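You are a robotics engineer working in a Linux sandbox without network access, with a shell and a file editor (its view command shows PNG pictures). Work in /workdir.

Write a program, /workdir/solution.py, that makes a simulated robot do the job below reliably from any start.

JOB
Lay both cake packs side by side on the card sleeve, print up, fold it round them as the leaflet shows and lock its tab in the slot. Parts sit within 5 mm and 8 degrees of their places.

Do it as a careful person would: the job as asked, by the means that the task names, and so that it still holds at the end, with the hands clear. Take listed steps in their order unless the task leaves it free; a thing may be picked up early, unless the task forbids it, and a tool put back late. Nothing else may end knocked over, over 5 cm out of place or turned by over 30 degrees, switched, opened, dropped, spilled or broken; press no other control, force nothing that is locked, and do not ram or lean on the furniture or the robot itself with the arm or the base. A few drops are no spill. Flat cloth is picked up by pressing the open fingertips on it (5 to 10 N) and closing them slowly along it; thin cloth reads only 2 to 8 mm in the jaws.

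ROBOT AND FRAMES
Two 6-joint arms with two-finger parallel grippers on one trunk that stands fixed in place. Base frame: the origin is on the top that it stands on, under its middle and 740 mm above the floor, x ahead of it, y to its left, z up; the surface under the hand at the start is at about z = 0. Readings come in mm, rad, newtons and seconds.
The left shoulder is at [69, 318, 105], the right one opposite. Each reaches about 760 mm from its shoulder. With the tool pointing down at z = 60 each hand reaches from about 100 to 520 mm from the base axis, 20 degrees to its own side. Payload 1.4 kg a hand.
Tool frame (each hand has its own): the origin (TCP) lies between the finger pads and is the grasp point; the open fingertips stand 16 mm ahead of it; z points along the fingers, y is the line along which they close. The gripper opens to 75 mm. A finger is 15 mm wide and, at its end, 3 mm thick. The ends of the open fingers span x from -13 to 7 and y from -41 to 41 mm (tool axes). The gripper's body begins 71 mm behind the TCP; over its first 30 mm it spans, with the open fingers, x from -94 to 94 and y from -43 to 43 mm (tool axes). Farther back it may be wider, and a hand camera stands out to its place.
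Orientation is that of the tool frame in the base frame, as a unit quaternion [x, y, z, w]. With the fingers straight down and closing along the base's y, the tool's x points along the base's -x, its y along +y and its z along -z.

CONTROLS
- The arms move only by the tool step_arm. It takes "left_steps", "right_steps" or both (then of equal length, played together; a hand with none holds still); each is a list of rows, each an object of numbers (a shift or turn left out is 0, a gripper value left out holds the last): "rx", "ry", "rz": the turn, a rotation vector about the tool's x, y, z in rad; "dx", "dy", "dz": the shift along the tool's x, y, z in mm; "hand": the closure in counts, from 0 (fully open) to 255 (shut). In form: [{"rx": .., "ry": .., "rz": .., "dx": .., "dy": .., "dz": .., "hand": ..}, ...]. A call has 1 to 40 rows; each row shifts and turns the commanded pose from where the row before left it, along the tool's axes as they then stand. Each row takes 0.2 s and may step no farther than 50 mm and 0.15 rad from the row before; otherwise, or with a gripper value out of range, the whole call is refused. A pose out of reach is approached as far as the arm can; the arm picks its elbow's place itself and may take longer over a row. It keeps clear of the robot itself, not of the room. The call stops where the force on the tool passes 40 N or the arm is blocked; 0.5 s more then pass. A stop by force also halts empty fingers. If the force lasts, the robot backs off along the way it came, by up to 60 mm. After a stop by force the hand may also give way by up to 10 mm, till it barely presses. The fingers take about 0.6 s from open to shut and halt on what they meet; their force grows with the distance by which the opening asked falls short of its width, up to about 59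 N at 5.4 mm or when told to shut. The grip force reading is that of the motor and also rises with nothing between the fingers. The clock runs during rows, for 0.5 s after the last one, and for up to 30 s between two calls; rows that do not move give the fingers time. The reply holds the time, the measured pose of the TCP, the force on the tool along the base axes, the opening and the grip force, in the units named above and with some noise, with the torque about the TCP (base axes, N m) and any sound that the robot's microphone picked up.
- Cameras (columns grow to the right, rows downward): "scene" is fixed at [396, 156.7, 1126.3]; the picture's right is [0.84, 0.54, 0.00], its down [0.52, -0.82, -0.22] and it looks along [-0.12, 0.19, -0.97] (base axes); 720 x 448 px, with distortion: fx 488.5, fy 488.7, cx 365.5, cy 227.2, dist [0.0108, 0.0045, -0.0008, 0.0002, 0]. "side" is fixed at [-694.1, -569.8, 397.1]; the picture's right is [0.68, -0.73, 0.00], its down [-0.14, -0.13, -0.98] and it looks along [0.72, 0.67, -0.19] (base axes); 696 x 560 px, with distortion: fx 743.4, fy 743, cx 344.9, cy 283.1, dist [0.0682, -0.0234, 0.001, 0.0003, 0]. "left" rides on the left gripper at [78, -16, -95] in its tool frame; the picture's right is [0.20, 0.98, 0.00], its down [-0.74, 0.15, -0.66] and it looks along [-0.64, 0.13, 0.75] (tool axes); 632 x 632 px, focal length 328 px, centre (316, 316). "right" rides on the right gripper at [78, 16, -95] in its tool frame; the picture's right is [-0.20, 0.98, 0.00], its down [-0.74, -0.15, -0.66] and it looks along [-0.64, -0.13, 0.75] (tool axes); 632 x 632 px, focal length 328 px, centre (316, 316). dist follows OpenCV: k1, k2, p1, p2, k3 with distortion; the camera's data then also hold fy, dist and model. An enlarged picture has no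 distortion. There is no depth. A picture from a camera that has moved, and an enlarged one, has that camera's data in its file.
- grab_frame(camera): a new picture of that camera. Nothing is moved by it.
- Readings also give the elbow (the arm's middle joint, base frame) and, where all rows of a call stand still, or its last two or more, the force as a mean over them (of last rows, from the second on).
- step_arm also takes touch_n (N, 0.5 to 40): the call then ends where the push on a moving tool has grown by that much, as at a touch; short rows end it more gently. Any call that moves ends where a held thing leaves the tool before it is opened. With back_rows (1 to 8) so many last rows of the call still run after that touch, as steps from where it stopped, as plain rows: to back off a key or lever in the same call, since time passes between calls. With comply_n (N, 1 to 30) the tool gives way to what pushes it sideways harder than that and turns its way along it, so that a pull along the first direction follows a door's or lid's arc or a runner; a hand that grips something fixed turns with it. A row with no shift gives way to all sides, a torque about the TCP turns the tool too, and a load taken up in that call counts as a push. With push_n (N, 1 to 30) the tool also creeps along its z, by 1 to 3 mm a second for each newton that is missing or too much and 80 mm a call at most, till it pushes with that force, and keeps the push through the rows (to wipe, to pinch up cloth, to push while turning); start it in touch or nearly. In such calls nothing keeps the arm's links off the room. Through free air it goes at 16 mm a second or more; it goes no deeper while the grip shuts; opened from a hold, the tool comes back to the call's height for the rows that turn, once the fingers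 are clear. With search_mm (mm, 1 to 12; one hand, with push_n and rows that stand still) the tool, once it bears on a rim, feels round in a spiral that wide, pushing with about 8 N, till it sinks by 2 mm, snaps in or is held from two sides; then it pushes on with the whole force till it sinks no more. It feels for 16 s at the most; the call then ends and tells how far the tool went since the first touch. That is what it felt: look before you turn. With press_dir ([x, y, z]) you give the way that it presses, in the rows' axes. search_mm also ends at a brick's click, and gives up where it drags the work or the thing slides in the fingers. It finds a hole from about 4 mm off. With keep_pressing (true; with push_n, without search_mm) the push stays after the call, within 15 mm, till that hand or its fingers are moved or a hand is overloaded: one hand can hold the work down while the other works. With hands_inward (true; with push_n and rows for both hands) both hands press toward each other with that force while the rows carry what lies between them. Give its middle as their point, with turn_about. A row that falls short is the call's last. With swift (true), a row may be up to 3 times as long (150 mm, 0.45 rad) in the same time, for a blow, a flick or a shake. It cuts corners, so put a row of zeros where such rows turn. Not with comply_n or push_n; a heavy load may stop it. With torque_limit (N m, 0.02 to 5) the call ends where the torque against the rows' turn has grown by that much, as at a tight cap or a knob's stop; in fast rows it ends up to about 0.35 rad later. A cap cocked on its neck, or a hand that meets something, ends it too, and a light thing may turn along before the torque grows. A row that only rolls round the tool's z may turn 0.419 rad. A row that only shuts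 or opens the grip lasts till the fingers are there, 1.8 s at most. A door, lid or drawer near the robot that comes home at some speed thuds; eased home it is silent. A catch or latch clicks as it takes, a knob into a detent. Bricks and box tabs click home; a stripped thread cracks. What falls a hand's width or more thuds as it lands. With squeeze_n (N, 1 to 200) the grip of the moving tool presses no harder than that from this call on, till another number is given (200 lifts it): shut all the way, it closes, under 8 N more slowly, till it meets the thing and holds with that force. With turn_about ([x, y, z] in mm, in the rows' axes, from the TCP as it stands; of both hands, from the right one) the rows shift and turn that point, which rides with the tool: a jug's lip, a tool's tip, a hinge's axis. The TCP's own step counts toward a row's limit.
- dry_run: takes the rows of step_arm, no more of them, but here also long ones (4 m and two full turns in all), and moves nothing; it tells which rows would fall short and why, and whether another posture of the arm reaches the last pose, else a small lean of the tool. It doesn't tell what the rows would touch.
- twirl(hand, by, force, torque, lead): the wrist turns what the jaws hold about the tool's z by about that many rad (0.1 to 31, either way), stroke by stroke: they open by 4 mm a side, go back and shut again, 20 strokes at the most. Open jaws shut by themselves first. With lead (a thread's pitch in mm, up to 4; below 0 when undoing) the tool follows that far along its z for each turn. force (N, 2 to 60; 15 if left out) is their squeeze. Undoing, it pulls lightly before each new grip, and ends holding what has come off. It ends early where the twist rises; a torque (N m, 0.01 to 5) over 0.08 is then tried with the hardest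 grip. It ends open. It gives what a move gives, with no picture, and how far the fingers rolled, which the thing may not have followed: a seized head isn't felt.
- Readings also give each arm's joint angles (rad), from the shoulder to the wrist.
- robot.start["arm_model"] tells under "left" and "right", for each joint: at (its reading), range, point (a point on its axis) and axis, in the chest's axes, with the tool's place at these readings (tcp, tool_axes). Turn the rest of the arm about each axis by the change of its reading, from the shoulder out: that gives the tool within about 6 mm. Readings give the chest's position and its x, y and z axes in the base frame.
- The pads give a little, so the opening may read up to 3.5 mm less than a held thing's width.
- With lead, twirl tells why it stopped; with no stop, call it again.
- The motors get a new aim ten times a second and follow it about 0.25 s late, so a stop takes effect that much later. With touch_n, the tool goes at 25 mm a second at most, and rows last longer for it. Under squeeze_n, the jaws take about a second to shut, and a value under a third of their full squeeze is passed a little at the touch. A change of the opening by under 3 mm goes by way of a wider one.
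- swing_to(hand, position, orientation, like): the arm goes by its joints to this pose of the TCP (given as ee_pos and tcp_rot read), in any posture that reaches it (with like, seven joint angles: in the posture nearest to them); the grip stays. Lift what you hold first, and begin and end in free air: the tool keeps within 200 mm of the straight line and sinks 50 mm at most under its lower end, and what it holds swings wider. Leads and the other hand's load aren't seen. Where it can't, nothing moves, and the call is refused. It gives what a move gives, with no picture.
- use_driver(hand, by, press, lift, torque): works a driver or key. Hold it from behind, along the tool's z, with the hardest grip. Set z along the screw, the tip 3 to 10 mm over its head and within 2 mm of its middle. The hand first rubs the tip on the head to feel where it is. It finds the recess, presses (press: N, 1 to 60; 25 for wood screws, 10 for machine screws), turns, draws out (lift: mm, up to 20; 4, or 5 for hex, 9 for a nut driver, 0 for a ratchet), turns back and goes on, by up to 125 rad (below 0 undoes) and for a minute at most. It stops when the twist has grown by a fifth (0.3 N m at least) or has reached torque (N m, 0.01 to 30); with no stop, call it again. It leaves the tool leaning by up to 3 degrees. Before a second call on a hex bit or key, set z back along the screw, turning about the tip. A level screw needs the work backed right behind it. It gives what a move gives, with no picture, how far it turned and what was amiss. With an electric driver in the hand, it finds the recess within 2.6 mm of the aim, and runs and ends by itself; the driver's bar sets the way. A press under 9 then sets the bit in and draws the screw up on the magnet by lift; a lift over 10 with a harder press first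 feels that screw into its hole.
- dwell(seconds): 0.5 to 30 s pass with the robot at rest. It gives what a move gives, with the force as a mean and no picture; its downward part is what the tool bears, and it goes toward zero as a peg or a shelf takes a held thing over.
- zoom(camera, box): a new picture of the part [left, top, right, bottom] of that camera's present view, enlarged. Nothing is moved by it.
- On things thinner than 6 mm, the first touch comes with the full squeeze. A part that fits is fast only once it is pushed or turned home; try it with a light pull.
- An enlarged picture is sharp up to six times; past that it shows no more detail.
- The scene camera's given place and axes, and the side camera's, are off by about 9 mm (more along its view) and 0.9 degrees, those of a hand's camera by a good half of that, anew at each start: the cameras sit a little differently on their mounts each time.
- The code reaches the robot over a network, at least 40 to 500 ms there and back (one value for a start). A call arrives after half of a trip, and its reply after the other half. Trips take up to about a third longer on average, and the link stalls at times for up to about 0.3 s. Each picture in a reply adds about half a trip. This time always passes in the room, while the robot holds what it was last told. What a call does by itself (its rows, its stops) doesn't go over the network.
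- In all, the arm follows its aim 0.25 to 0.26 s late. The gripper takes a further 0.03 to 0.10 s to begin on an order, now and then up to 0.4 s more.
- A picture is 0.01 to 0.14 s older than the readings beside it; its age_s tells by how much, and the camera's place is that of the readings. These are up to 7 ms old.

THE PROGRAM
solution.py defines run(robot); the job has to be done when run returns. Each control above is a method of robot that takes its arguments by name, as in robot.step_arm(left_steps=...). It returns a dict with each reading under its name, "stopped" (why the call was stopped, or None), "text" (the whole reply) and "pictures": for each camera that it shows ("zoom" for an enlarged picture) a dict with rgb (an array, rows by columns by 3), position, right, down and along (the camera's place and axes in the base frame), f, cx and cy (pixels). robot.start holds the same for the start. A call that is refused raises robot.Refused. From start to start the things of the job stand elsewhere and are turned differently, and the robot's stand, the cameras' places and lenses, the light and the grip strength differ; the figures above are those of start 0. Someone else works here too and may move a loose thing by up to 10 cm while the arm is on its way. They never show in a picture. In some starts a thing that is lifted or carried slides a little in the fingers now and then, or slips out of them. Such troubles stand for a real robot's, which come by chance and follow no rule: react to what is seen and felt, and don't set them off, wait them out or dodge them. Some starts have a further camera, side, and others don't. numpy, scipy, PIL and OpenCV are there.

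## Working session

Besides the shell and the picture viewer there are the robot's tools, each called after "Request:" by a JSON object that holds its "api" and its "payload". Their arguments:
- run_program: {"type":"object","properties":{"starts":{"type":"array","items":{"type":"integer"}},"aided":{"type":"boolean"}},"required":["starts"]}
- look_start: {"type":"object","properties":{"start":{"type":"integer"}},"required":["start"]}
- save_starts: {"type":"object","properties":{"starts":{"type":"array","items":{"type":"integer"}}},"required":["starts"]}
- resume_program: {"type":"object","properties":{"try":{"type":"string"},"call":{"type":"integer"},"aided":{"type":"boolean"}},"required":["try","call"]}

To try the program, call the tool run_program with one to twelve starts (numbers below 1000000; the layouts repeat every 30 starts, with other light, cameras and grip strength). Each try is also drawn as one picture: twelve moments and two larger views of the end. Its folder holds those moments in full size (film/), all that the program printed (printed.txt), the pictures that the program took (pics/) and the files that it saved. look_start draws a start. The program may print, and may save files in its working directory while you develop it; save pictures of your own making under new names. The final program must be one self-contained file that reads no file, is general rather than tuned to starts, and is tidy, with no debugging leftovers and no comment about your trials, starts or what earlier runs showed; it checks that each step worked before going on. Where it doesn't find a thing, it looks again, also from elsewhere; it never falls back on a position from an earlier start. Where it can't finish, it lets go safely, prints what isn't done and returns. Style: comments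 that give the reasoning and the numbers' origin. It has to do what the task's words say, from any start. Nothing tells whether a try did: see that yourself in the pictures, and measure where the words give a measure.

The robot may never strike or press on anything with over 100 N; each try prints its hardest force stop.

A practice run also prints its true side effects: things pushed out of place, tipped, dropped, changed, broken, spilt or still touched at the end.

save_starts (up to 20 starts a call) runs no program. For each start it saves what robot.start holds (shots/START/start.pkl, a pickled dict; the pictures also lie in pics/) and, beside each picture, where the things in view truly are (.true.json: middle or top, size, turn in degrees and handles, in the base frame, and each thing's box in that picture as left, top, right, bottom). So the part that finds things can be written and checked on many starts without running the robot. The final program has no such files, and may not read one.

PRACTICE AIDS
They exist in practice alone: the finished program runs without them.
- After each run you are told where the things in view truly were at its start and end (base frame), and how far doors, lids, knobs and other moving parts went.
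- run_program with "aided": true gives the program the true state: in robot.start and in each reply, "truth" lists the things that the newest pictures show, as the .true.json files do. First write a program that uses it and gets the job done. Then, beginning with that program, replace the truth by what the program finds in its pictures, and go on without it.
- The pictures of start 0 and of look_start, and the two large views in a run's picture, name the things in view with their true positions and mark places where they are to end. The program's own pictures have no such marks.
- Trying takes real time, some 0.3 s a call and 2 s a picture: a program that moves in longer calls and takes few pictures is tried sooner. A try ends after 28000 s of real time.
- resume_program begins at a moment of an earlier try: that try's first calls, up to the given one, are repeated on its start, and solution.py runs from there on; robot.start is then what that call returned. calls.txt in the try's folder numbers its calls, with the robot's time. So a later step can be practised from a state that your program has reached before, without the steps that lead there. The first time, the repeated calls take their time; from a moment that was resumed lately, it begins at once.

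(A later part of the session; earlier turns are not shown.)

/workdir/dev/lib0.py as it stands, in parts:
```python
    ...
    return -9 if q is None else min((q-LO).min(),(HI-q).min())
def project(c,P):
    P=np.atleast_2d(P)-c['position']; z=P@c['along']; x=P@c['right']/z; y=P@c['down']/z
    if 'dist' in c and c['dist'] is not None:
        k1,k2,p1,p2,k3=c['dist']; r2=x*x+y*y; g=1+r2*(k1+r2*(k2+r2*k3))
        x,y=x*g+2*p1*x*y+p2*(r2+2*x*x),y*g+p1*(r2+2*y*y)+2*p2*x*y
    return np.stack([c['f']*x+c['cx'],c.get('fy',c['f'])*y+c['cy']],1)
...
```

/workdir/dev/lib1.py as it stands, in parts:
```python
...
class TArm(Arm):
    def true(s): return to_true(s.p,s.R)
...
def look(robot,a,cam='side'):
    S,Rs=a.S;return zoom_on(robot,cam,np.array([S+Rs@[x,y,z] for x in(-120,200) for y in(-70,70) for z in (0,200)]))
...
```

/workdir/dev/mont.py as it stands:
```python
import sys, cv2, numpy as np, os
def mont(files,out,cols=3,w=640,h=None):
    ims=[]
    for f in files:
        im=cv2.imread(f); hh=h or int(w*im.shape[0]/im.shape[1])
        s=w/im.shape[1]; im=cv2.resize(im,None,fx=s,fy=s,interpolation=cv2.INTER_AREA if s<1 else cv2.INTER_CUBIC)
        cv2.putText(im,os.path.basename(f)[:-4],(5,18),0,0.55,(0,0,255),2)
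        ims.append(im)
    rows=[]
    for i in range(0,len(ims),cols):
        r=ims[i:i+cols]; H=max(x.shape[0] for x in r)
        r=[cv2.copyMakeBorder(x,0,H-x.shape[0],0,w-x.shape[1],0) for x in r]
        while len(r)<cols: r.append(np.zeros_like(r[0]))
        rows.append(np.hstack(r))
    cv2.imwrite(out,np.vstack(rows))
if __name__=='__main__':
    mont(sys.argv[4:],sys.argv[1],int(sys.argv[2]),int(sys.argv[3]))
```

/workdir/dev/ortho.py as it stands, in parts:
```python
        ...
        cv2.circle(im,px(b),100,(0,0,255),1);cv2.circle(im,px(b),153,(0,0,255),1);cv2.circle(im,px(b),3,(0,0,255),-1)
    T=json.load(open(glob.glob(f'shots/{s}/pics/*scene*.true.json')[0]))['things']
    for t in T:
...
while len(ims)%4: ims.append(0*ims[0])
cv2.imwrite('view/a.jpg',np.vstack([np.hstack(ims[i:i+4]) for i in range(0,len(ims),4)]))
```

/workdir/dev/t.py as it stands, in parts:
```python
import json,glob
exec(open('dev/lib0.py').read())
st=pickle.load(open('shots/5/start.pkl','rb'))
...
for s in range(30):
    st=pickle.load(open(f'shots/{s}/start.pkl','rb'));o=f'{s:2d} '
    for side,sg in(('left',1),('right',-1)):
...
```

View /workdir/view/or1.jpg

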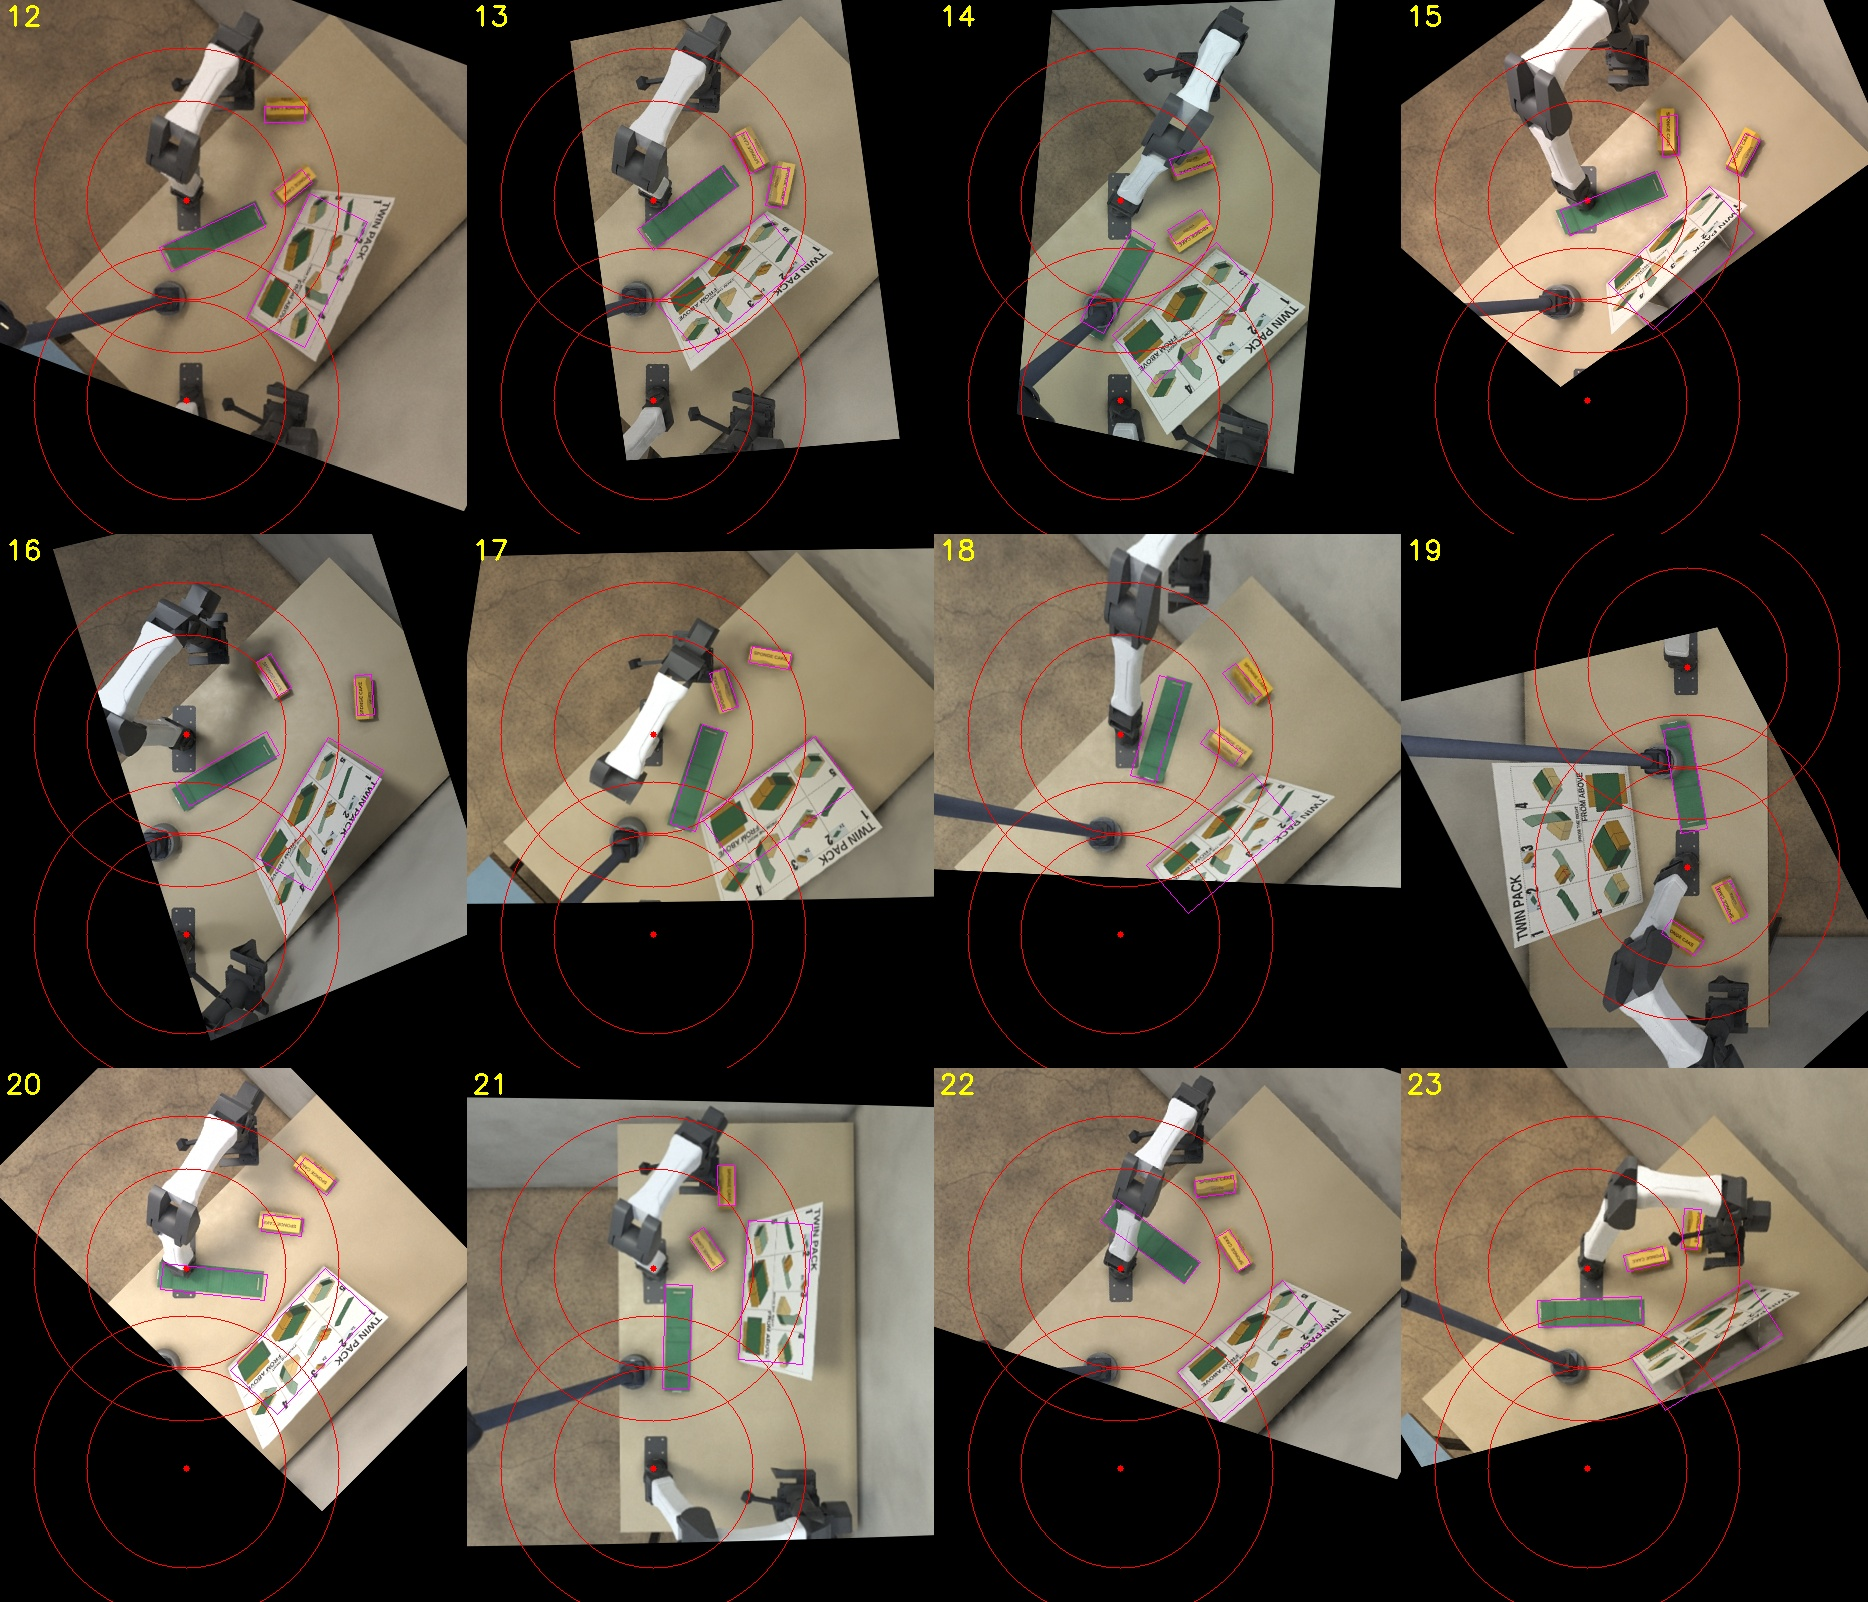

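```bash
cd /workdir; cat runs/026_start29/printed.txt | cut -c1-220; cat runs/029_start29/printed.txt | cut -c1-220; cat runs/030_start29/printed.txt | cut -c1-220; python3 -c "
import pickle
s=pickle.load(open('shots/0/start.pkl','rb'));print(s.keys());print(s['text'][:1500])"
```

```text
 t 195.0 w 1.1 lag [0.  0.  0.1] sleeve [380.0, 515.0, 1.0] 131.0 t0 tip [229.4  -1.9  20.6] F [-0.1  0.1  0.3] top=1.7 tab=39.1 sid=0.1 P[27, -5, 22]90/0 P[-22, 1, 22]90/0 []
(5, 5, 70) t 197.2 w 1.1 lag [ 0.5 -1.1  2.2] [380.0, 515.0, 1.0] 131.0 t0 B[211.4   0.3  49.7] A[212.5   0.3  49.5] F [ 2.3 -1.5 -0.6] top=6.4 tab=68.1 sid=4.2 P[28, -4, 22]90/0 P[-22, 1, 22]90/0 []
(6, 6, 100) t 199.4 w 1.1 lag [ 0.1 -1.6  0.6] [380.0, 515.0, 1.0] 131.0 t0 B[197.5   1.2  50.6] A[198.5   1.2  51. ] F [ 0.7 -2.4  0.3] top=6.9 tab=98.9 sid=5.5 P[29, -5, 22]90/0 P[-22, 1, 22]90/0 []
(6, 6, 115) t 200.9 w 1.1 lag [-1.  -1.5  2.3] [380.0, 515.0, 2.0] 131.0 t1 B[192.8   1.6  49. ] A[193.7   1.6  49.6] F [ 0.1 -2.1  0.4] top=7.2 tab=112.8 sid=6.5 P[29, -5, 23]90/1 P[-21, 1, 23]89/1 []
(6, 6, 130) t 202.4 w 1.1 lag [ 0.5 -1.3  0.9] [379.0, 517.0, 1.0] 130.0 t1 B[185.4   4.3  43. ] A[186.1   4.3  43.9] F [-0.4  0.1  0.4] top=7.2 tab=127.3 sid=7.1 P[28, -4, 22]90/1 P[-22, 0, 22]90/1 []
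(6, 6, 143) t 203.9 w 1.1 lag [0.3 0.5 2.3] [379.0, 520.0, 2.0] 130.0 t1 B[181.9   4.9  39.6] A[182.3   4.9  40.6] F [0.5 0.4 0.8] top=8.1 tab=138.5 sid=8.3 P[28, -5, 23]90/1 P[-22, 0, 23]90/1 []
(10, 10, 100) t 207.7 w 1.1 lag [-1.9 -0.6  1.5] [378.0, 517.0, 1.0] 131.0 t0 B[189.5   1.5  67. ] A[190.4   1.5  67.6] F [-0.6 -1.2 -0.4] top=9.0 tab=100.6 sid=11.2 P[29, -5, 22]90/0 P[-22, 1, 22]90/0 []
(30, 25, 75) t 211.3 w 1.1 lag [-0.7 -1.1 -1.5] [383.0, 512.0, 1.0] 131.0 t0 B[147.4   1.6 126.8] A[148.3   1.6 127.6] F [ 0.9 -0.1 -0.5] top=12.2 tab=81.3 sid=36.3 P[28, -6, 22]90/0 P[-22, 1, 22]90/0 []
(50, 35, 60) t 214.6 w 1.1 lag [-4.3  0.3  2. ] [384.0, 511.0, 1.0] 131.0 t0 B[ 86.5   3.2 156.4] A[ 87.1   3.2 157.3] F [1.  1.  0.7] top=11.7 tab=71.6 sid=62.2 P[28, -4, 22]90/0 P[-23, 0, 22]90/0 []
(60, 40, 55) t 216.9 w 1.1 lag [-4.1 -0.4  5.1] [385.0, 510.0, 1.0] 131.0 t0 B[ 51.3   3.1 159.4] A[ 51.7   3.1 160.4] F [0.6 0.3 1.2] top=12.4 tab=68.9 sid=75.0 P[29, -5, 22]90/0 P[-21, 0, 22]90/0 []
(70, 45, 45) t 218.9 w 1.1 lag [-5.  -1.2  8.8] [385.0, 510.0, 1.0] 131.0 t1 B[ 16.8   3.9 156.2] A[ 17.1   3.9 157.2] F [ 0.8 -0.   1.7] top=14.7 tab=60.9 sid=86.1 P[28, -4, 22]90/1 P[-22, 1, 22]90/1 []
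(78, 50, 35) t 220.8 w 1.1 lag [-4.5 -1.2  6.6] [385.0, 510.0, 1.0] 131.0 t0 B[-10.6   3.6 141.6] A[-10.3   3.6 142.6] F [0.3 0.4 1. ] top=40.9 tab=45.2 sid=78.6 P[28, -4, 22]90/0 P[-22, 1, 22]90/0 []
(85, 55, 25) t 222.8 w 1.1 lag [-2.8 -0.2  4.1] [386.0, 511.0, 1.0] 131.0 t0 B[-32.4   3.6 123.2] A[-32.1   3.5 124.3] F [1.8 1.1 0.9] top=55.3 tab=31.6 sid=79.3 P[28, -4, 22]90/0 P[-22, 1, 22]90/0 []
(65, 45, 50) t 226.7 w 1.1 lag [-0.2 -1.7  1.2] [386.0, 511.0, 1.0] 131.0 t0 B[ 25.3   2.2 150.4] A[ 25.6   2.2 151.4] F [-0.2 -0.6 -0.4] top=42.0 tab=54.8 sid=64.2 P[29, -5, 22]90/0 P[-21, 0, 22]90/0 []
(42, 30, 62) t 230.6 w 1.1 lag [ 0.3 -1.4 -0.5] [386.0, 511.0, 1.0] 130.0 t0 B[114.6   4.3 148.2] A[115.4   4.3 149. ] F [ 0.1 -0.5 -0.1] top=25.9 tab=66.3 sid=42.2 P[28, -4, 22]90/0 P[-22, 0, 22]90/0 []
open t 232.2 w 30.2 lag [ 0.1 -1.9  0.2] [386.0, 511.0, 1.0] 130.0 t0 B[103.9   4.8 138.8] A[125.5   5.1 159.8] F [-0.3 -1.1 -0.2] top=25.8 tab=66.3 sid=39.8 P[28, -4, 22]90/0 P[-22, 0, 22]90/0 []
off t 234.8 w 30.2 lag [-0.1 -1.   2.5] [386.0, 511.0, 1.0] 130.0 t0 B[ 72.6   3.8 174.2] A[ 94.3   4.2 195.1] F [0.1 1.  0. ] top=25.8 tab=66.3 sid=39.8 P[28, -4, 22]90/0 P[-22, 0, 22]90/0 []
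 t 255.4 w 0.0 lag [-0.2  0.2 -0.1] sleeve [386.0, 511.0, 1.0] 131.0 t0 tip [ 40.9  -1.8 188.7] F [-0.   0.4  0.5] top=25.8 tab=66.3 sid=39.3 P[29, -5, 22]90/0 P[-22, 1, 22]89/0 []
go t 258.5 w 0.0 lag [-0.9  0.6  1.4] [386.0, 511.0, 1.0] 131.0 t0 B[-55.1   0.3  61.3] A[-55.1   0.3  61.3] F [ 1.1 -0.1  0.9] top=25.8 tab=66.3 sid=39.3 P[29, -5, 22]90/0 P[-22, 1, 22]89/0 []
go t 260.3 w 0.0 lag [ 1.4 -1.3  6.3] [386.0, 511.0, 1.0] 131.0 t0 B[-57.9  -0.2  14.4] A[-57.9  -0.2  14.4] F [ 0.9 -0.6  0.2] top=25.8 tab=66.3 sid=39.3 P[29, -5, 22]90/0 P[-22, 1, 22]89/0 []
go t 261.4 w 0.0 lag [ 0.1 -1.7  7.5] [386.0, 511.0, 1.0] 131.0 t0 B[-57.4   1.    3.6] A[-57.4   1.    3.6] F [-0.4 -0.2  2.2] top=25.8 tab=66.3 sid=38.8 P[29, -5, 22]90/0 P[-22, 1, 22]89/0 []
push t 262.9 w 5.8 lag [ 0.2 -0.3  8.3] [385.0, 517.0, 1.0] 133.0 t0 B[-61.2   4.9   4.3] A[-55.9   4.8   6.8] F [ 0.6 -0.3  1.9] top=25.6 tab=66.3 sid=37.3 P[35, -5, 22]90/0 P[-15, 0, 22]90/0 []
up t 264.6 w 0.0 lag [-2.6 -1.4  0.4] [384.0, 517.0, 1.0] 133.0 t0 B[-60.8   7.4   8.5] A[-60.8   7.4   8.5] F [1.2 0.4 0.4] top=25.5 tab=66.3 sid=37.2 P[36, -6, 22]90/0 P[-15, 0, 22]90/0 []
up t 266.8 w 0.0 lag [-2.4 -0.7 -0.5] [384.0, 517.0, 1.0] 133.0 t0 B[-69.4   7.2  99.6] A[-69.4   7.2  99.6] F [-0.4 -0.3 -0.9] top=25.5 tab=66.3 sid=37.2 P[36, -6, 22]90/0 P[-15, 0, 22]90/0 []
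up t 269.7 w 0.0 lag [-0.5 -3.3  0.2] [384.0, 517.0, 1.0] 133.0 t0 B[ 32.5   3.9 190.2] A[ 32.5   3.9 190.2] F [-0.7  1.  -0.5] top=25.5 tab=66.3 sid=37.2 P[36, -6, 22]90/0 P[-15, 0, 22]90/0 []
go t 271.8 w 0.0 lag [-3.7 -4.8  1.5] [384.0, 517.0, 1.0] 133.0 t0 B[153.    2.9 191.3] A[153.    2.9 191.3] F [ 0.6 -0.8  1.1] top=25.5 tab=66.3 sid=37.2 P[36, -6, 22]90/0 P[-15, 0, 22]90/0 []
go t 273.7 w 0.0 lag [-1.6 -2.5  1.9] [384.0, 517.0, 1.0] 133.0 t0 B[168.2  -0.6 141.8] A[168.2  -0.6 141.8] F [ 1.3 -0.9  0.8] top=25.5 tab=66.3 sid=37.2 P[36, -6, 22]90/0 P[-15, 0, 22]90/0 []
go t 275.3 w 0.0 lag [-1.4 -0.8  3.2] [384.0, 517.0, 1.0] 133.0 t0 B[134.5  -0.7  92.9] A[134.5  -0.7  92.9] F [ 1.  -1.2  1. ] top=25.5 tab=66.3 sid=37.2 P[36, -6, 22]90/0 P[-15, 0, 22]90/0 []
(40, 26) t 276.8 w 0.0 lag [-0.9 -1.   1.7] [384.0, 517.0, 1.0] 133.0 t0 B[124.1   1.1  91.6] A[124.1   1.1  91.6] F [ 0.7  0.9 -0.3] top=25.7 tab=66.3 sid=40.0 P[36, -6, 22]90/0 P[-15, 0, 22]90/0 []
(54, 40) t 279.3 w 0.0 lag [-0.6 -1.3  0.3] [384.0, 517.0, 1.0] 133.0 t0 B[ 83.7   1.3 104.8] A[ 83.7   1.3 104.8] F [ 0.6 -1.1  0.4] top=31.0 tab=66.3 sid=59.3 P[36, -6, 22]90/0 P[-15, 0, 22]90/0 []
(66, 53) t 281.6 w 0.0 lag [-1.7 -0.1  0.4] [384.0, 517.0, 1.0] 133.0 t0 B[ 48.9   1.3 102.2] A[ 48.9   1.3 102.2] F [ 0.2 -0.1 -0.5] top=37.5 tab=66.3 sid=75.3 P[36, -6, 22]90/0 P[-16, -1, 22]90/0 []
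(74, 67) t 283.5 w 0.0 lag [-2.5  1.4  1.4] [384.0, 517.0, 1.0] 133.0 t0 B[24.   0.8 89.6] A[24.   0.8 89.6] F [ 0.6 -0.  -0.7] top=44.4 tab=66.3 sid=88.5 P[34, -6, 22]90/0 P[-16, -1, 22]90/0 []
(80, 80) t 285.4 w 0.0 lag [-2.7  1.4  4.8] [384.0, 517.0, 1.0] 133.0 t0 B[ 8.   0.9 74.6] A[ 8.   0.9 74.6] F [ 1.7  1.4 -0.8] top=62.5 tab=66.3 sid=90.5 P[34, -6, 22]90/0 P[-16, -1, 22]90/0 []
(84, 88) t 286.9 w 0.0 lag [-1.4  1.5  6.5] [384.0, 517.0, 1.0] 133.0 t0 B[ 0.  -0.1 63.2] A[ 0.  -0.1 63.2] F [ 0.9 -0.   0.8] top=75.4 tab=66.3 sid=90.6 P[34, -6, 22]90/0 P[-16, -1, 22]90/0 []
open t 288.9 w 58.0 lag [-2.6 -0.2  4.3] [385.0, 517.0, 1.0] 133.0 t0 B[-58.7   2.6  61.1] A[-0.7  2.8 59.3] F [0.7 1.1 0.7] top=78.7 tab=66.3 sid=91.0 P[35, -5, 22]90/0 P[-16, 1, 22]90/0 []
(-60, 44) t 290.8 w 58.0 lag [-0.8 -0.5  4.1] [385.0, 517.0, 1.0] 133.0 t0 B[-59.3   1.6  48.3] A[-2.3  1.8 58.9] F [ 2.4  2.3 -0.8] top=79.6 tab=67.5 sid=91.0 P[35, -5, 22]90/0 P[-16, 1, 22]90/0 []
(-55, 38) t 292.8 w 54.7 lag [ 0.7 -0.6  2.5] [385.0, 517.0, 1.0] 133.0 t0 B[-55.5   0.5  40.7] A[-3.3  0.7 57.1] F [ 1.1 -0.2  0.8] top=83.3 tab=77.5 sid=88.6 P[35, -5, 22]90/0 P[-16, 1, 22]90/0 []
(-50, 35) t 294.1 w 50.8 lag [ 1.1 -1.7  4.2] [384.0, 517.0, 1.0] 133.0 t0 B[-52.1   0.1  39.5] A[-5.1  0.4 58.8] F [1.2 0.3 0.2] top=87.2 tab=82.8 sid=83.9 P[34, -6, 22]90/0 P[-16, 0, 22]90/0 []
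(-46, 33) t 295.9 w 48.6 lag [ 0.8 -1.4  2.9] [384.0, 517.0, 1.0] 133.0 t0 B[-48.    0.3  36.1] A[-4.5  0.6 57.6] F [ 0.5 -0.1  0. ] top=89.8 tab=88.8 sid=81.8 P[34, -6, 22]90/0 P[-16, 0, 22]90/0 []
(-43, 32) t 297.4 w 46.4 lag [ 0.8 -1.2  4.1] [383.0, 519.0, 1.0] 133.0 t0 B[-47.1   0.6  36.2] A[-6.5  0.9 58.8] F [ 0.6  0.7 -0.1] top=90.9 tab=88.1 sid=80.2 P[35, -5, 22]90/0 P[-16, 1, 22]90/0 []
3 t 299.1 w 46.4 lag [ 1.2 -1.3  5.4] [383.0, 519.0, 1.0] 133.0 t0 B[-47.3   0.4  34.5] A[-6.8  0.8 57.2] F [ 0.9 -0.3  0.6] top=91.6 tab=87.9 sid=80.6 P[35, -5, 22]90/0 P[-16, 1, 22]90/0 []
6 t 300.2 w 46.4 lag [ 1.3 -1.4  6.1] [383.0, 519.0, 1.0] 133.0 t0 B[-47.4   0.5  32.3] A[-6.9  0.8 55. ] F [-1.  -0.4  0.4] top=92.9 tab=86.8 sid=81.0 P[35, -5, 22]90/0 P[-16, 1, 22]90/0 []
9 t 301.4 w 46.4 lag [ 1.7 -1.6  6.2] [383.0, 519.0, 1.0] 133.0 t0 B[-47.8   0.2  29.3] A[-7.3  0.6 52. ] F [-0.  -1.3  1.5] top=94.9 tab=84.1 sid=81.4 P[35, -5, 22]90/0 P[-15, 0, 22]90/0 []
12 t 302.4 w 46.4 lag [ 2.1 -2.2  7.1] [383.0, 519.0, 1.0] 133.0 t0 B[-48.6   0.3  27.3] A[-8.   0.6 49.9] F [-2.8 -2.2  1.8] top=96.2 tab=81.8 sid=81.9 P[35, -5, 22]90/0 P[-15, 0, 22]90/0 []
15 t 303.5 w 46.4 lag [ 1.8 -1.5  7.9] [383.0, 519.0, 1.0] 133.0 t0 B[-47.9  -0.1  25. ] A[-7.3  0.4 47.6] F [-1.   0.4  1.2] top=97.1 tab=80.1 sid=82.3 P[35, -5, 22]90/0 P[-15, 0, 22]90/0 []
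18 t 304.6 w 46.4 lag [ 1.7 -1.1 10.3] [383.0, 520.0, 1.0] 133.0 t0 B[-48.1   0.3  24.5] A[-7.7  0.8 47.1] F [-0.1  1.8  3.1] top=97.2 tab=80.0 sid=82.3 P[35, -5, 22]90/0 P[-16, 1, 22]90/0 []
21 t 305.7 w 46.8 lag [ 1.5 -0.7 13. ] [383.0, 520.0, 1.0] 133.0 t0 B[-47.7  -0.1  24. ] A[-7.   0.5 47.1] F [-1.   0.1  3.7] top=97.1 tab=80.1 sid=82.3 P[35, -5, 22]90/0 P[-15, 0, 22]90/0 []
rel t 307.8 w 64.4 lag [-1.  -1.8  2.7] [383.0, 520.0, 1.0] 133.0 t0 B[-66.9   3.1  32.4] A[-6.6  3.2 55. ] F [-0.2  0.3 -0.2] top=91.6 tab=71.3 sid=83.2 P[35, -5, 22]90/0 P[-15, 0, 22]90/0 []
off t 311.3 w 64.4 lag [-0.7 -1.5  1.5] [383.0, 520.0, 1.0] 133.0 t0 B[-92.2   2.8  99.4] A[-31.7   2.9 121.3] F [ 1.6  1.7 -0.9] top=58.7 tab=71.3 sid=52.0 P[35, -5, 22]90/0 P[-15, 0, 22]90/0 []
 t 304.6 w 46.4 lag [0.  0.1 0. ] sleeve [383.0, 519.0, 1.0] 133.0 t0 tip [-27.7   0.2  36.2] F [-0.8 -0.8  1.3] top=97.1 tab=80.1 sid=82.3 P[35, -5, 22]90/0 P[-15, 0, 22]90/0 []
 t 304.6 w 46.4 lag [0.  0.1 0. ] [383.0, 519.0, 1.0] 133.0 t0 B[-48.   -0.1  24.9] A[-7.5  0.4 47.5] F [-0.8 -0.8  1.3] top=97.1 tab=80.1 sid=82.3 P[35, -5, 22]90/0 P[-15, 0, 22]90/0 []
press t 305.9 w 46.8 lag [-0.8  1.   7.5] [383.0, 520.0, 1.0] 133.0 t0 B[-47.4   0.1  23.3] A[-6.7  0.4 46.4] F [-0.2  2.   5. ] top=97.2 tab=80.0 sid=82.2 P[35, -5, 22]90/0 P[-15, 0, 22]90/0 []
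2 t 307.5 w 45.0 lag [-0.5  1.5  7.4] [383.0, 521.0, 1.0] 133.0 t0 B[-46.7  -0.2  22.8] A[-8.2  0.2 46.2] F [-0.3  0.4  3.7] top=96.4 tab=83.9 sid=83.4 P[35, -5, 22]90/0 P[-15, 0, 22]90/0 ['heard: click']
4 t 309.1 w 42.1 lag [-0.2  3.2  7.1] [381.0, 525.0, 1.0] 133.0 t0 B[-47.8  -0.6  22.6] A[-12.8  -0.1  45.9] F [0.4 1.8 3.3] top=96.4 tab=83.9 sid=83.4 P[34, -6, 22]90/0 P[-16, 0, 22]90/0 []
6 t 310.7 w 40.3 lag [-0.8  4.3  7.3] [377.0, 531.0, 1.0] 132.0 t0 B[-52.4  -0.8  22.7] A[-19.7   0.4  46.2] F [ 0.6 -0.3  3. ] top=96.5 tab=83.9 sid=83.4 P[34, -5, 22]90/0 P[-16, -1, 22]90/0 []
8 t 312.3 w 38.9 lag [-1.8  5.7  6.7] [377.0, 531.0, 1.0] 132.0 t0 B[-49.5  -0.9  22. ] A[-18.7   0.3  45.8] F [ 0.5 -0.9  2.5] top=96.5 tab=83.9 sid=83.4 P[34, -5, 22]90/0 P[-16, -1, 22]90/0 []
10 t 313.9 w 36.7 lag [-2.1  5.9  6.9] [375.0, 535.0, 1.0] 132.0 t0 B[-51.9   0.4  22.3] A[-23.8   1.5  45.9] F [1.  0.5 3. ] top=96.5 tab=83.9 sid=83.4 P[34, -5, 22]90/0 P[-16, -1, 22]90/0 []
more t 315.5 w 36.7 lag [-2.1  5.8 10.6] [375.0, 535.0, 1.0] 132.0 t0 B[-51.7   0.2  21. ] A[-23.9   1.3  44.9] F [0.7 1.1 4.7] top=96.5 tab=83.9 sid=83.4 P[34, -5, 22]90/0 P[-16, -1, 22]90/0 []
rel t 317.7 w 64.4 lag [-3.3  3.2 -5. ] [375.0, 535.0, 1.0] 132.0 t0 B[-76.1   4.4  15.6] A[-20.5   4.7  48. ] F [-0.2 -0.4  0.1] top=96.5 tab=83.9 sid=83.3 P[34, -5, 22]90/0 P[-16, 0, 22]90/0 []
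off t 321.0 w 64.4 lag [-1.4  1.6 -7.8] [375.0, 535.0, 1.0] 132.0 t0 B[-103.5    3.6   89.7] A[-43.4   4.1 112.9] F [-0.9 -1.   0.4] top=96.5 tab=83.9 sid=83.3 P[34, -5, 22]90/0 P[-16, 0, 22]90/0 []
dict_keys(['stopped', 'text', 'time_s', 'left_ee_pos', 'left_tcp_rot', 'left_contact_force', 'left_torque', 'left_grip_width', 'left_grip_force', 'left_joint angles', 'left_elbow', 'right_ee_pos', 'right_tcp_rot', 'right_contact_force', 'right_torque', 'right_grip_width', 'right_grip_force', 'right_joint angles', 'right_elbow', 'chest position', 'chest axes', 'pictures', 'arm_model'])
time_s: 0.0
left_ee_pos: [187.8, 629.4, 116.5]
left_tcp_rot: [-0.002, 1.0, 0.01, -0.001]
left_contact_force: [0.7, -0.7, 0.1]
left_torque: [0.03, -0.01, 0.01]
left_grip_width: 75.0
left_grip_force: 0.1
left_joint angles: [-1.086, 0.37, 0.0, 1.419, 1.335, 1.581, -1.082]
left_elbow: [114.2, 401.9, 351.0]
right_ee_pos: [299.0, -242.9, 179.8]
right_tcp_rot: [-0.002, 0.969, 0.063, 0.237]
right_contact_force: [0.1, 0.1, 0.3]
right_torque: [-0.02, 0.01, 0.03]
right_grip_width: 75.0
right_grip_force: 0.1
right_joint angles: [0.175, -0.37, 0.0, 1.941, 1.077, 1.531, 0.182]
right_elbow: [-14.2, -312.9, 350.9]
chest position: [-0.2, -0.1, 105.1]
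chest axes: [[1.0, 0.0, 0.0], [0.0, 1.0, 0.0], [0.0, 0.0, 1.0]]
```

```bash
mkdir -p /workdir/src; cd /workdir; cat > src/a_geometry.py <<'EOF'
"""Twin pack: lay two cake packs on a card sleeve, fold it round them and lock its tab.

One arm does the job:
  1. find table, leaflet, sleeve and packs, and calibrate the arm on them with its camera;
  2. slide the sleeve to where the hand has room for the whole fold;
  3. lay the packs on the base panel and close the gap between them;
  4. pinch the tab wall and crease the hinges, so that the card stays curled;
  5. push the curled card over the packs and steer the tab into its slot.

Lengths are in mm and poses are 4 x 4 matrices; most functions take whole arrays of them.
"""
import cv2
import numpy as np
from scipy.ndimage import map_coordinates
from scipy.sparse import coo_matrix
from scipy.sparse.csgraph import dijkstra
from scipy.spatial.transform import Rotation


class Setback(Exception):
    """A step did not come off. It may be tried again after a new look."""


# ------------------------------------------------------------------------------ geometry

X, Y, Z = range(3)
rad, inv, norm = np.radians, np.linalg.inv, np.linalg.norm


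def shift(x=0.0, y=0.0, z=0.0):
    x, y, z = np.broadcast_arrays(x, y, z)
    T = np.zeros(x.shape + (4, 4)) + np.eye(4)
    T[..., X, 3], T[..., Y, 3], T[..., Z, 3] = x, y, z
    return T


def turn(axis, angle):
    T = np.zeros(np.shape(angle) + (4, 4)) + np.eye(4)
    i, j = (axis + 1) % 3, (axis + 2) % 3
    T[..., i, i] = T[..., j, j] = np.cos(angle)
    T[..., j, i] = np.sin(angle)
    T[..., i, j] = -T[..., j, i]
    return T


def flat(spot):
    """The pose on the table for [x, y, yaw]."""
    spot = np.asarray(spot, float)
    return shift(spot[..., 0], spot[..., 1]) @ turn(Z, spot[..., 2])


def spot_of(T):
    return np.stack([T[..., X, 3], T[..., Y, 3], np.arctan2(T[..., Y, X], T[..., X, X])], -1)


def pose(v):
    """The pose for [x, y, z, rotation vector]."""
    T = shift(v[..., 0], v[..., 1], v[..., 2])
    R = Rotation.from_rotvec(v[..., 3:].reshape(-1, 3)).as_matrix()
    T[..., :3, :3] = R.reshape(v.shape[:-1] + (3, 3))
    return T


def vector_of(T):
    return np.r_[T[:3, 3], Rotation.from_matrix(T[:3, :3]).as_rotvec()]


def placed(T, points):
    """Points (n x 3) given in the frames T, in the frame that T is given in."""
    return np.asarray(points, float) @ np.swapaxes(T[..., :3, :3], -1, -2) + T[..., None, :3, 3]


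def wrapped(angle, period=2 * np.pi):
    return (angle + period / 2) % period - period / 2


def grid(*axes):
    return np.stack(np.meshgrid(*axes, indexing='ij'), -1).reshape(-1, len(axes)).astype(float)


def box_distance(points, half):
    """Signed distance from a box round the origin with these half sizes."""
    d = np.abs(points) - half
    return norm(np.maximum(d, 0), axis=-1) + np.minimum(d.max(-1), 0)


def straight(A, B, step=15.0, angle=0.1):
    """Poses along the straight way from A (left out) to B."""
    v = vector_of(inv(A) @ B)
    n = int(max(norm(v[:3]) / step, norm(v[3:]) / angle)) + 1
    return A @ pose(np.arange(1, n + 1)[:, None] / n * v)


def search(score, middle, spread, rounds=40, crowd=150):
    """The best point of a rugged score, by differential evolution."""
    rng = np.random.default_rng(0)
    x = middle + rng.normal(size=(4 * crowd, len(middle))) * spread
    x[0] = middle
    s = score(x)
    keep = np.argsort(-s)[:crowd]
    x, s = x[keep], s[keep]
    for _ in range(rounds):
        good = x[np.argsort(-s)[rng.integers(crowd // 8, size=crowd)]]
        a, b = x[rng.integers(crowd, size=(2, crowd))]
        trial = x + rng.uniform(0.3, 0.9, (crowd, 1)) * (good - x + a - b)
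        t = score(trial)
        better = t > s
        x[better], s[better] = trial[better], t[better]
    return x[s.argmax()], s.max()


# ------------------------------------------------------------------------------- the arm

# Link lengths and joint ranges are those of robot.start['arm_model'], whose third joint is
# fixed and is left out. side is +1 for the left arm and -1 for the right one.
JOINT_LOW = np.array([-2.583, -1.536, 0.035, -1.536, 0.035, -2.059])
JOINT_HIGH = np.array([3.019, 2.059, 3.054, 1.536, 3.107, 2.059])
WRIST_TO_TOOL = turn(Y, np.pi / 2) @ shift(44, 0, 166.3)
TIP = 16.0      # the fingertips stand this far ahead of the TCP
OPEN = 75.0


def arm_base(side):
    return np.array([60.0, 300.0 * side])


def links(q, side):
    """The frames of upper arm, forearm, wrist and tool."""
    q = np.moveaxis(q, -1, 0)
    upper = shift(*arm_base(side), 105) @ turn(Z, -side * q[0]) @ shift(20) @ turn(Y, q[1])
    fore = upper @ shift(z=264) @ turn(Y, q[2] - np.pi / 2)
    wrist = fore @ shift(245, 0, 60) @ turn(Y, q[3])
    tool = wrist @ shift(74) @ turn(Z, side * (q[4] - np.pi / 2)) @ turn(X, -side * q[5])
    return upper, fore, wrist, tool @ WRIST_TO_TOOL


def joints_for(tool, side):
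    """The joint angles, elbow up, for a pose of the tool; nan where it is out of reach."""
    T = shift(*-arm_base(side), -105) @ tool @ inv(WRIST_TO_TOOL)
    swing = np.arctan2(T[..., Y, 3], T[..., X, 3])
    T = turn(Z, -swing) @ T
    yaw = np.arcsin(np.clip(T[..., Y, X], -1, 1))
    pitch = wrapped(np.arctan2(-T[..., Z, X], T[..., X, X]) - np.pi / 2) + np.pi / 2
    rest = turn(Z, -yaw) @ turn(Y, -pitch) @ T
    roll = np.arctan2(rest[..., Z, Y], rest[..., Y, Y])
    out, up = T[..., X, 3] - 20 - 74 * np.cos(pitch), T[..., Z, 3] + 74 * np.sin(pitch)
    a, b, c = 264, np.hypot(245, 60), np.hypot(out, up)
    with np.errstate(invalid='ignore'):
        shoulder = np.arctan2(out, up) - np.arccos((a * a + c * c - b * b) / (2 * a * c))
        elbow = np.arccos((c * c - a * a - b * b) / (2 * a * b)) + np.arctan2(60, 245)
    return np.stack([-side * swing, shoulder, elbow, pitch - shoulder - elbow + np.pi / 2,
                     np.pi / 2 + side * yaw, -side * roll], -1)


def slack(q):
    """How far (rad) the joints are from the ends of their ranges."""
    room = np.minimum(q - JOINT_LOW, JOINT_HIGH - q)
    # A nearly stretched elbow turns small errors of reach into large ones of angle.
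    room[..., 2] -= 0.6 * (q[..., 2] < np.pi / 2)
    return np.nan_to_num(room.min(-1), nan=-9.0)
EOF
cat > dev/leaf.py <<'EOF'
import sys,json,glob,pickle
exec(open('src/a_geometry.py').read())
exec(open('dev/lib0.py').read().split('def project')[1].join(['def project','']).split('CAMS=')[0])
ims=[]
for s in map(int,sys.argv[1:]):
    st=pickle.load(open(f'shots/{s}/start.pkl','rb'));c=st['pictures']['scene']
    T=json.load(open(glob.glob(f'shots/{s}/pics/*scene*.true.json')[0]))['things']
    t=[t for t in T if 'leaflet' in t['name']][0]
    F=flat([*t['centre'][:2],rad(t['yaw'])])@shift(0,-96,0)@turn(X,rad(63))
    g=grid(np.arange(330,-40,-.667),np.arange(-250,250,.667));h=len(np.arange(330,-40,-.667))
    uv=project(c,placed(F,np.c_[g[:,1],g[:,0],0*g[:,0]])).reshape(h,-1,2).astype('f')-.5
    im=cv2.remap(c['rgb'][...,::-1].copy(),uv[...,0],uv[...,1],cv2.INTER_CUBIC)
    px=lambda x,y:(int((x+250)*1.5),int((330-y)*1.5))
    for x in range(-200,201,50):
        cv2.putText(im,str(x),px(x-8,-25),0,.4,(0,0,255),1)
        for y in range(0,301,50): cv2.circle(im,px(x,y),2,(0,0,255),-1)
    cv2.rectangle(im,px(-210,0),px(210,297),(255,0,255),1)
    ims.append(im)
cv2.imwrite('view/a.jpg',np.vstack([np.hstack(ims[i:i+2]) for i in range(0,len(ims),2)]))
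EOF
python3 dev/leaf.py 2 14 17 20
```

```text
(no output)
```

View /workdir/view/a.jpg

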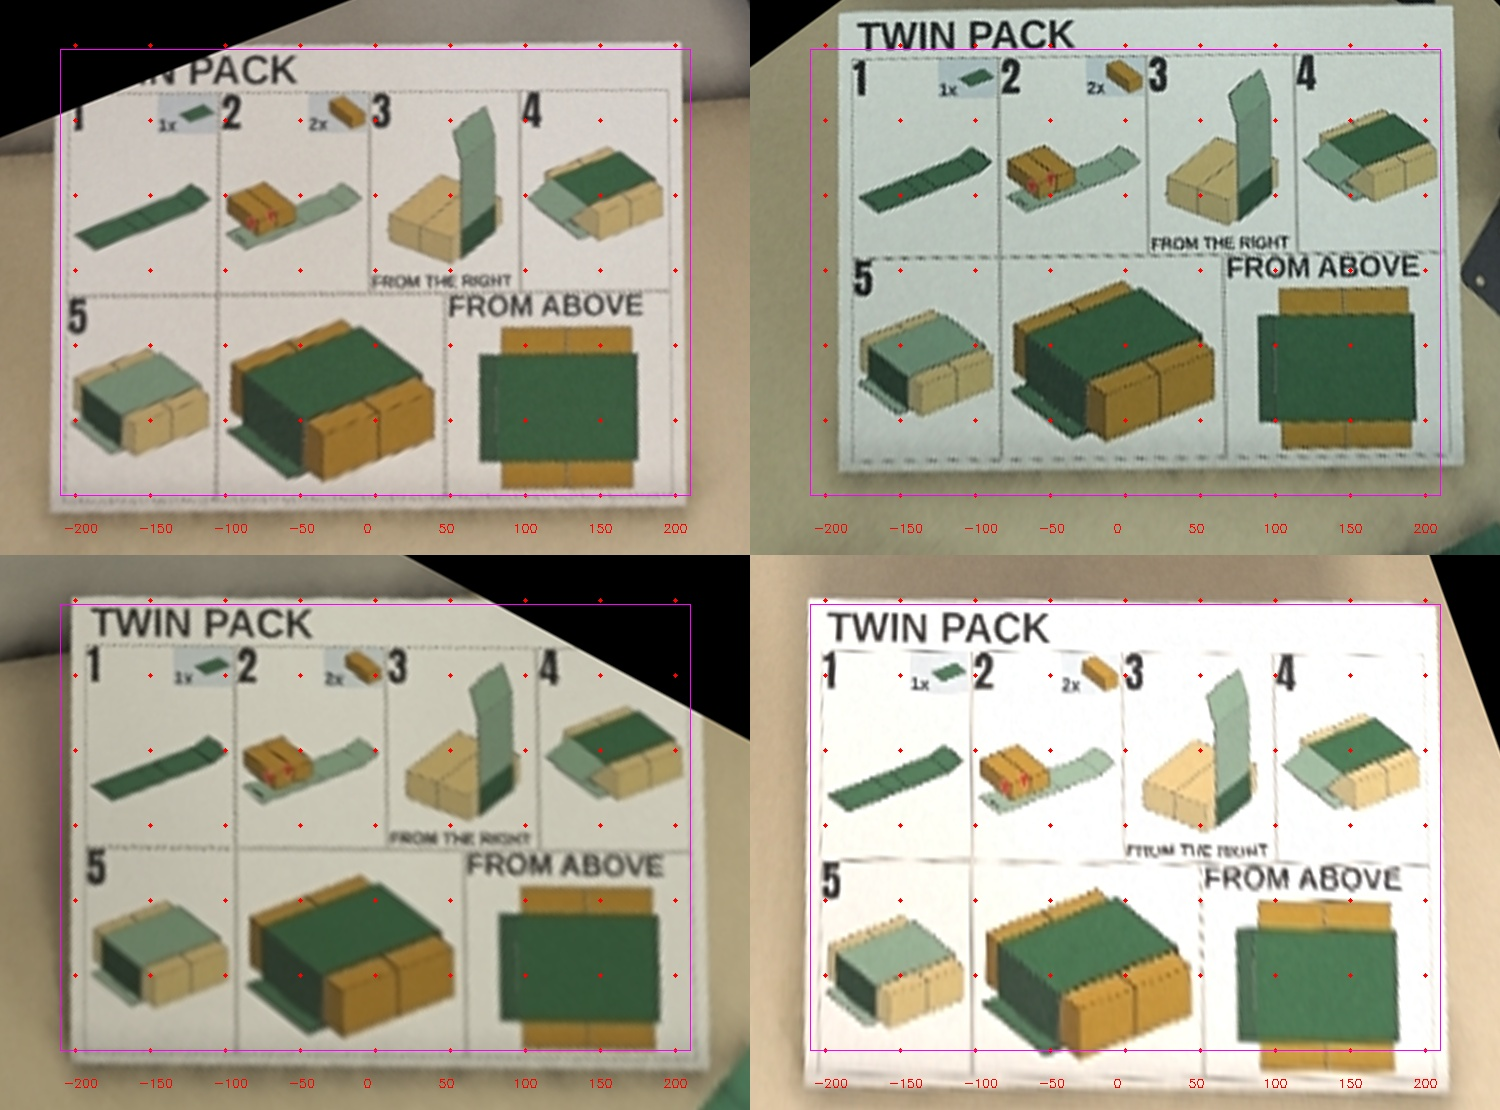

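Request:
{"api": "save_starts", "payload": {"starts": [30,31,32,33,34,35,36,40,44,45,46,49,50,51,52,53,54,57,58,59]}}

```text
shots/30: start.pkl, pics/000_scene.true.json, pics/000_right.true.json, pics/000_left.true.json, pics/000_side.true.json
shots/31: start.pkl, pics/000_scene.true.json, pics/000_right.true.json, pics/000_left.true.json, pics/000_side.true.json
shots/32: start.pkl, pics/000_scene.true.json, pics/000_right.true.json, pics/000_left.true.json, pics/000_side.true.json
shots/33: start.pkl, pics/000_scene.true.json, pics/000_right.true.json, pics/000_left.true.json, pics/000_side.true.json
shots/34: start.pkl, pics/000_scene.true.json, pics/000_right.true.json, pics/000_left.true.json, pics/000_side.true.json
shots/35: start.pkl, pics/000_scene.true.json, pics/000_right.true.json, pics/000_left.true.json, pics/000_side.true.json
shots/36: start.pkl, pics/000_scene.true.json, pics/000_right.true.json, pics/000_left.true.json, pics/000_side.true.json
shots/40: start.pkl, pics/000_scene.true.json, pics/000_right.true.json, pics/000_left.true.json, pics/000_side.true.json
shots/44: start.pkl, pics/000_scene.true.json, pics/000_right.true.json, pics/000_left.true.json, pics/000_side.true.json
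shots/45: start.pkl, pics/000_scene.true.json, pics/000_right.true.json, pics/000_left.true.json, pics/000_side.true.json
shots/46: start.pkl, pics/000_scene.true.json, pics/000_right.true.json, pics/000_left.true.json, pics/000_side.true.json
shots/49: start.pkl, pics/000_scene.true.json, pics/000_right.true.json, pics/000_left.true.json, pics/000_side.true.json
shots/50: start.pkl, pics/000_scene.true.json, pics/000_right.true.json, pics/000_left.true.json, pics/000_side.true.json
shots/51: start.pkl, pics/000_scene.true.json, pics/000_right.true.json, pics/000_left.true.json, pics/000_side.true.json
shots/52: start.pkl, pics/000_scene.true.json, pics/000_right.true.json, pics/000_left.true.json, pics/000_side.true.json
shots/53: start.pkl, pics/000_scene.true.json, pics/000_right.true.json, pics/000_left.true.json, pics/000_side.true.json
shots/54: start.pkl, pics/000_scene.true.json, pics/000_right.true.json, pics/000_left.true.json, pics/000_side.true.json
shots/57: start.pkl, pics/000_scene.true.json, pics/000_right.true.json, pics/000_left.true.json, pics/000_side.true.json
shots/58: start.pkl, pics/000_scene.true.json, pics/000_right.true.json, pics/000_left.true.json, pics/000_side.true.json
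shots/59: start.pkl, pics/000_scene.true.json, pics/000_right.true.json, pics/000_left.true.json, pics/000_side.true.json
```

```bash
cd /workdir; python3 -c "
import pickle,json,glob,numpy as np
np.set_printoptions(precision=2,suppress=True)
for s in [0,1,2,3,4,5,6,10,14,15,16,19,20,21,22,23,24,27,28,29]:
    o=''
    for k in (s,s+30):
        st=pickle.load(open(f'shots/{k}/start.pkl','rb'));c=st['pictures']['scene']
        T=json.load(open(glob.glob(f'shots/{k}/pics/*scene*.true.json')[0]))['things']
        o+=f\"{k} {np.round(c['position'])} f{c['f']:.0f} {[(t['centre'][:2],t['yaw']) for t in T if t['name']=='card sleeve']} | \"
    print(o)
"; python3 dev/mont.py view/a.jpg 4 450 $(for s in 33 35 36 44 45 49 50 51 52 53 57 59; do echo shots/$s/pics/000_scene.png; done)
```

```text
0 [ 396.  157. 1126.] f488 [([189.0, 221.0], 62.0)] | 30 [  25.  381. 1103.] f601 [([189.0, 221.0], 62.0)] | 
1 [ 315.  364. 1136.] f601 [([219.0, 256.0], -138.0)] | 31 [ 290.   14. 1102.] f601 [([219.0, 256.0], -138.0)] | 
2 [  -5.  512. 1047.] f601 [([250.0, 296.0], -127.0)] | 32 [  14.  453. 1067.] f601 [([250.0, 296.0], -127.0)] | 
3 [-894.  -98. 1334.] f601 [([201.0, 216.0], 155.0)] | 33 [ -85.  258. 1027.] f601 [([201.0, 216.0], 155.0)] | 
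4 [-240.  421. 1347.] f601 [([164.0, 120.0], 137.0)] | 34 [-177.  434. 1370.] f601 [([164.0, 120.0], 137.0)] | 
5 [ 333.  -60. 1112.] f405 [([158.0, -167.0], -158.0)] | 35 [ 427.  146. 1419.] f601 [([158.0, -167.0], -158.0)] | 
6 [-388.  157.  780.] f490 [([128.0, 173.0], 151.0)] | 36 [-741.  -37. 1450.] f601 [([128.0, 173.0], 151.0)] | 
10 [-248.  367. 1375.] f601 [([264.0, 242.0], -121.0)] | 40 [ 319.  181. 1130.] f461 [([264.0, 242.0], -121.0)] | 
14 [ -43.  241. 1040.] f579 [([101.0, 138.0], -120.0)] | 44 [ 469.   75. 1022.] f601 [([101.0, 138.0], -120.0)] | 
15 [ 503.   65. 1082.] f601 [([227.0, 326.0], -158.0)] | 45 [ 203.  376. 1126.] f542 [([227.0, 326.0], -158.0)] | 
16 [ 494.  325. 1111.] f545 [([266.0, 244.0], -150.0)] | 46 [ -58.  317. 1063.] f537 [([266.0, 244.0], -150.0)] | 
19 [ 502.  -57. 1065.] f601 [([70.0, -131.0], 100.0)] | 49 [ 384.   27. 1088.] f601 [([70.0, -131.0], 100.0)] | 
20 [ 308.  365. 1119.] f567 [([237.0, 248.0], 174.0)] | 50 [ 205.  418. 1108.] f601 [([237.0, 248.0], 174.0)] | 
21 [ 232.  183. 1132.] f382 [([134.0, 188.0], -92.0)] | 51 [ 384. -121. 1063.] f601 [([134.0, 188.0], -92.0)] | 
22 [ 173.   58. 1450.] f601 [([226.0, 321.0], 143.0)] | 52 [ 194.  170. 1112.] f522 [([226.0, 321.0], 143.0)] | 
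23 [ 339. -293. 1308.] f601 [([162.0, 171.0], -178.0)] | 53 [ 418. -212. 1332.] f601 [([162.0, 171.0], -178.0)] | 
24 [ 505.  357. 1020.] f601 [([239.0, 244.0], 131.0)] | 54 [  -4.  351. 1029.] f601 [([239.0, 244.0], 131.0)] | 
27 [ 351.  130. 1099.] f584 [([234.0, 221.0], 25.0)] | 57 [ 249.   49. 1088.] f601 [([234.0, 221.0], 25.0)] | 
28 [ 396.   59. 1096.] f349 [([269.0, 204.0], -171.0)] | 58 [  81.  476. 1075.] f601 [([269.0, 204.0], -171.0)] | 
29 [ 240.  398. 1087.] f601 [([228.0, 286.0], -135.0)] | 59 [-182.  506. 1345.] f601 [([228.0, 286.0], -135.0)] | 
```

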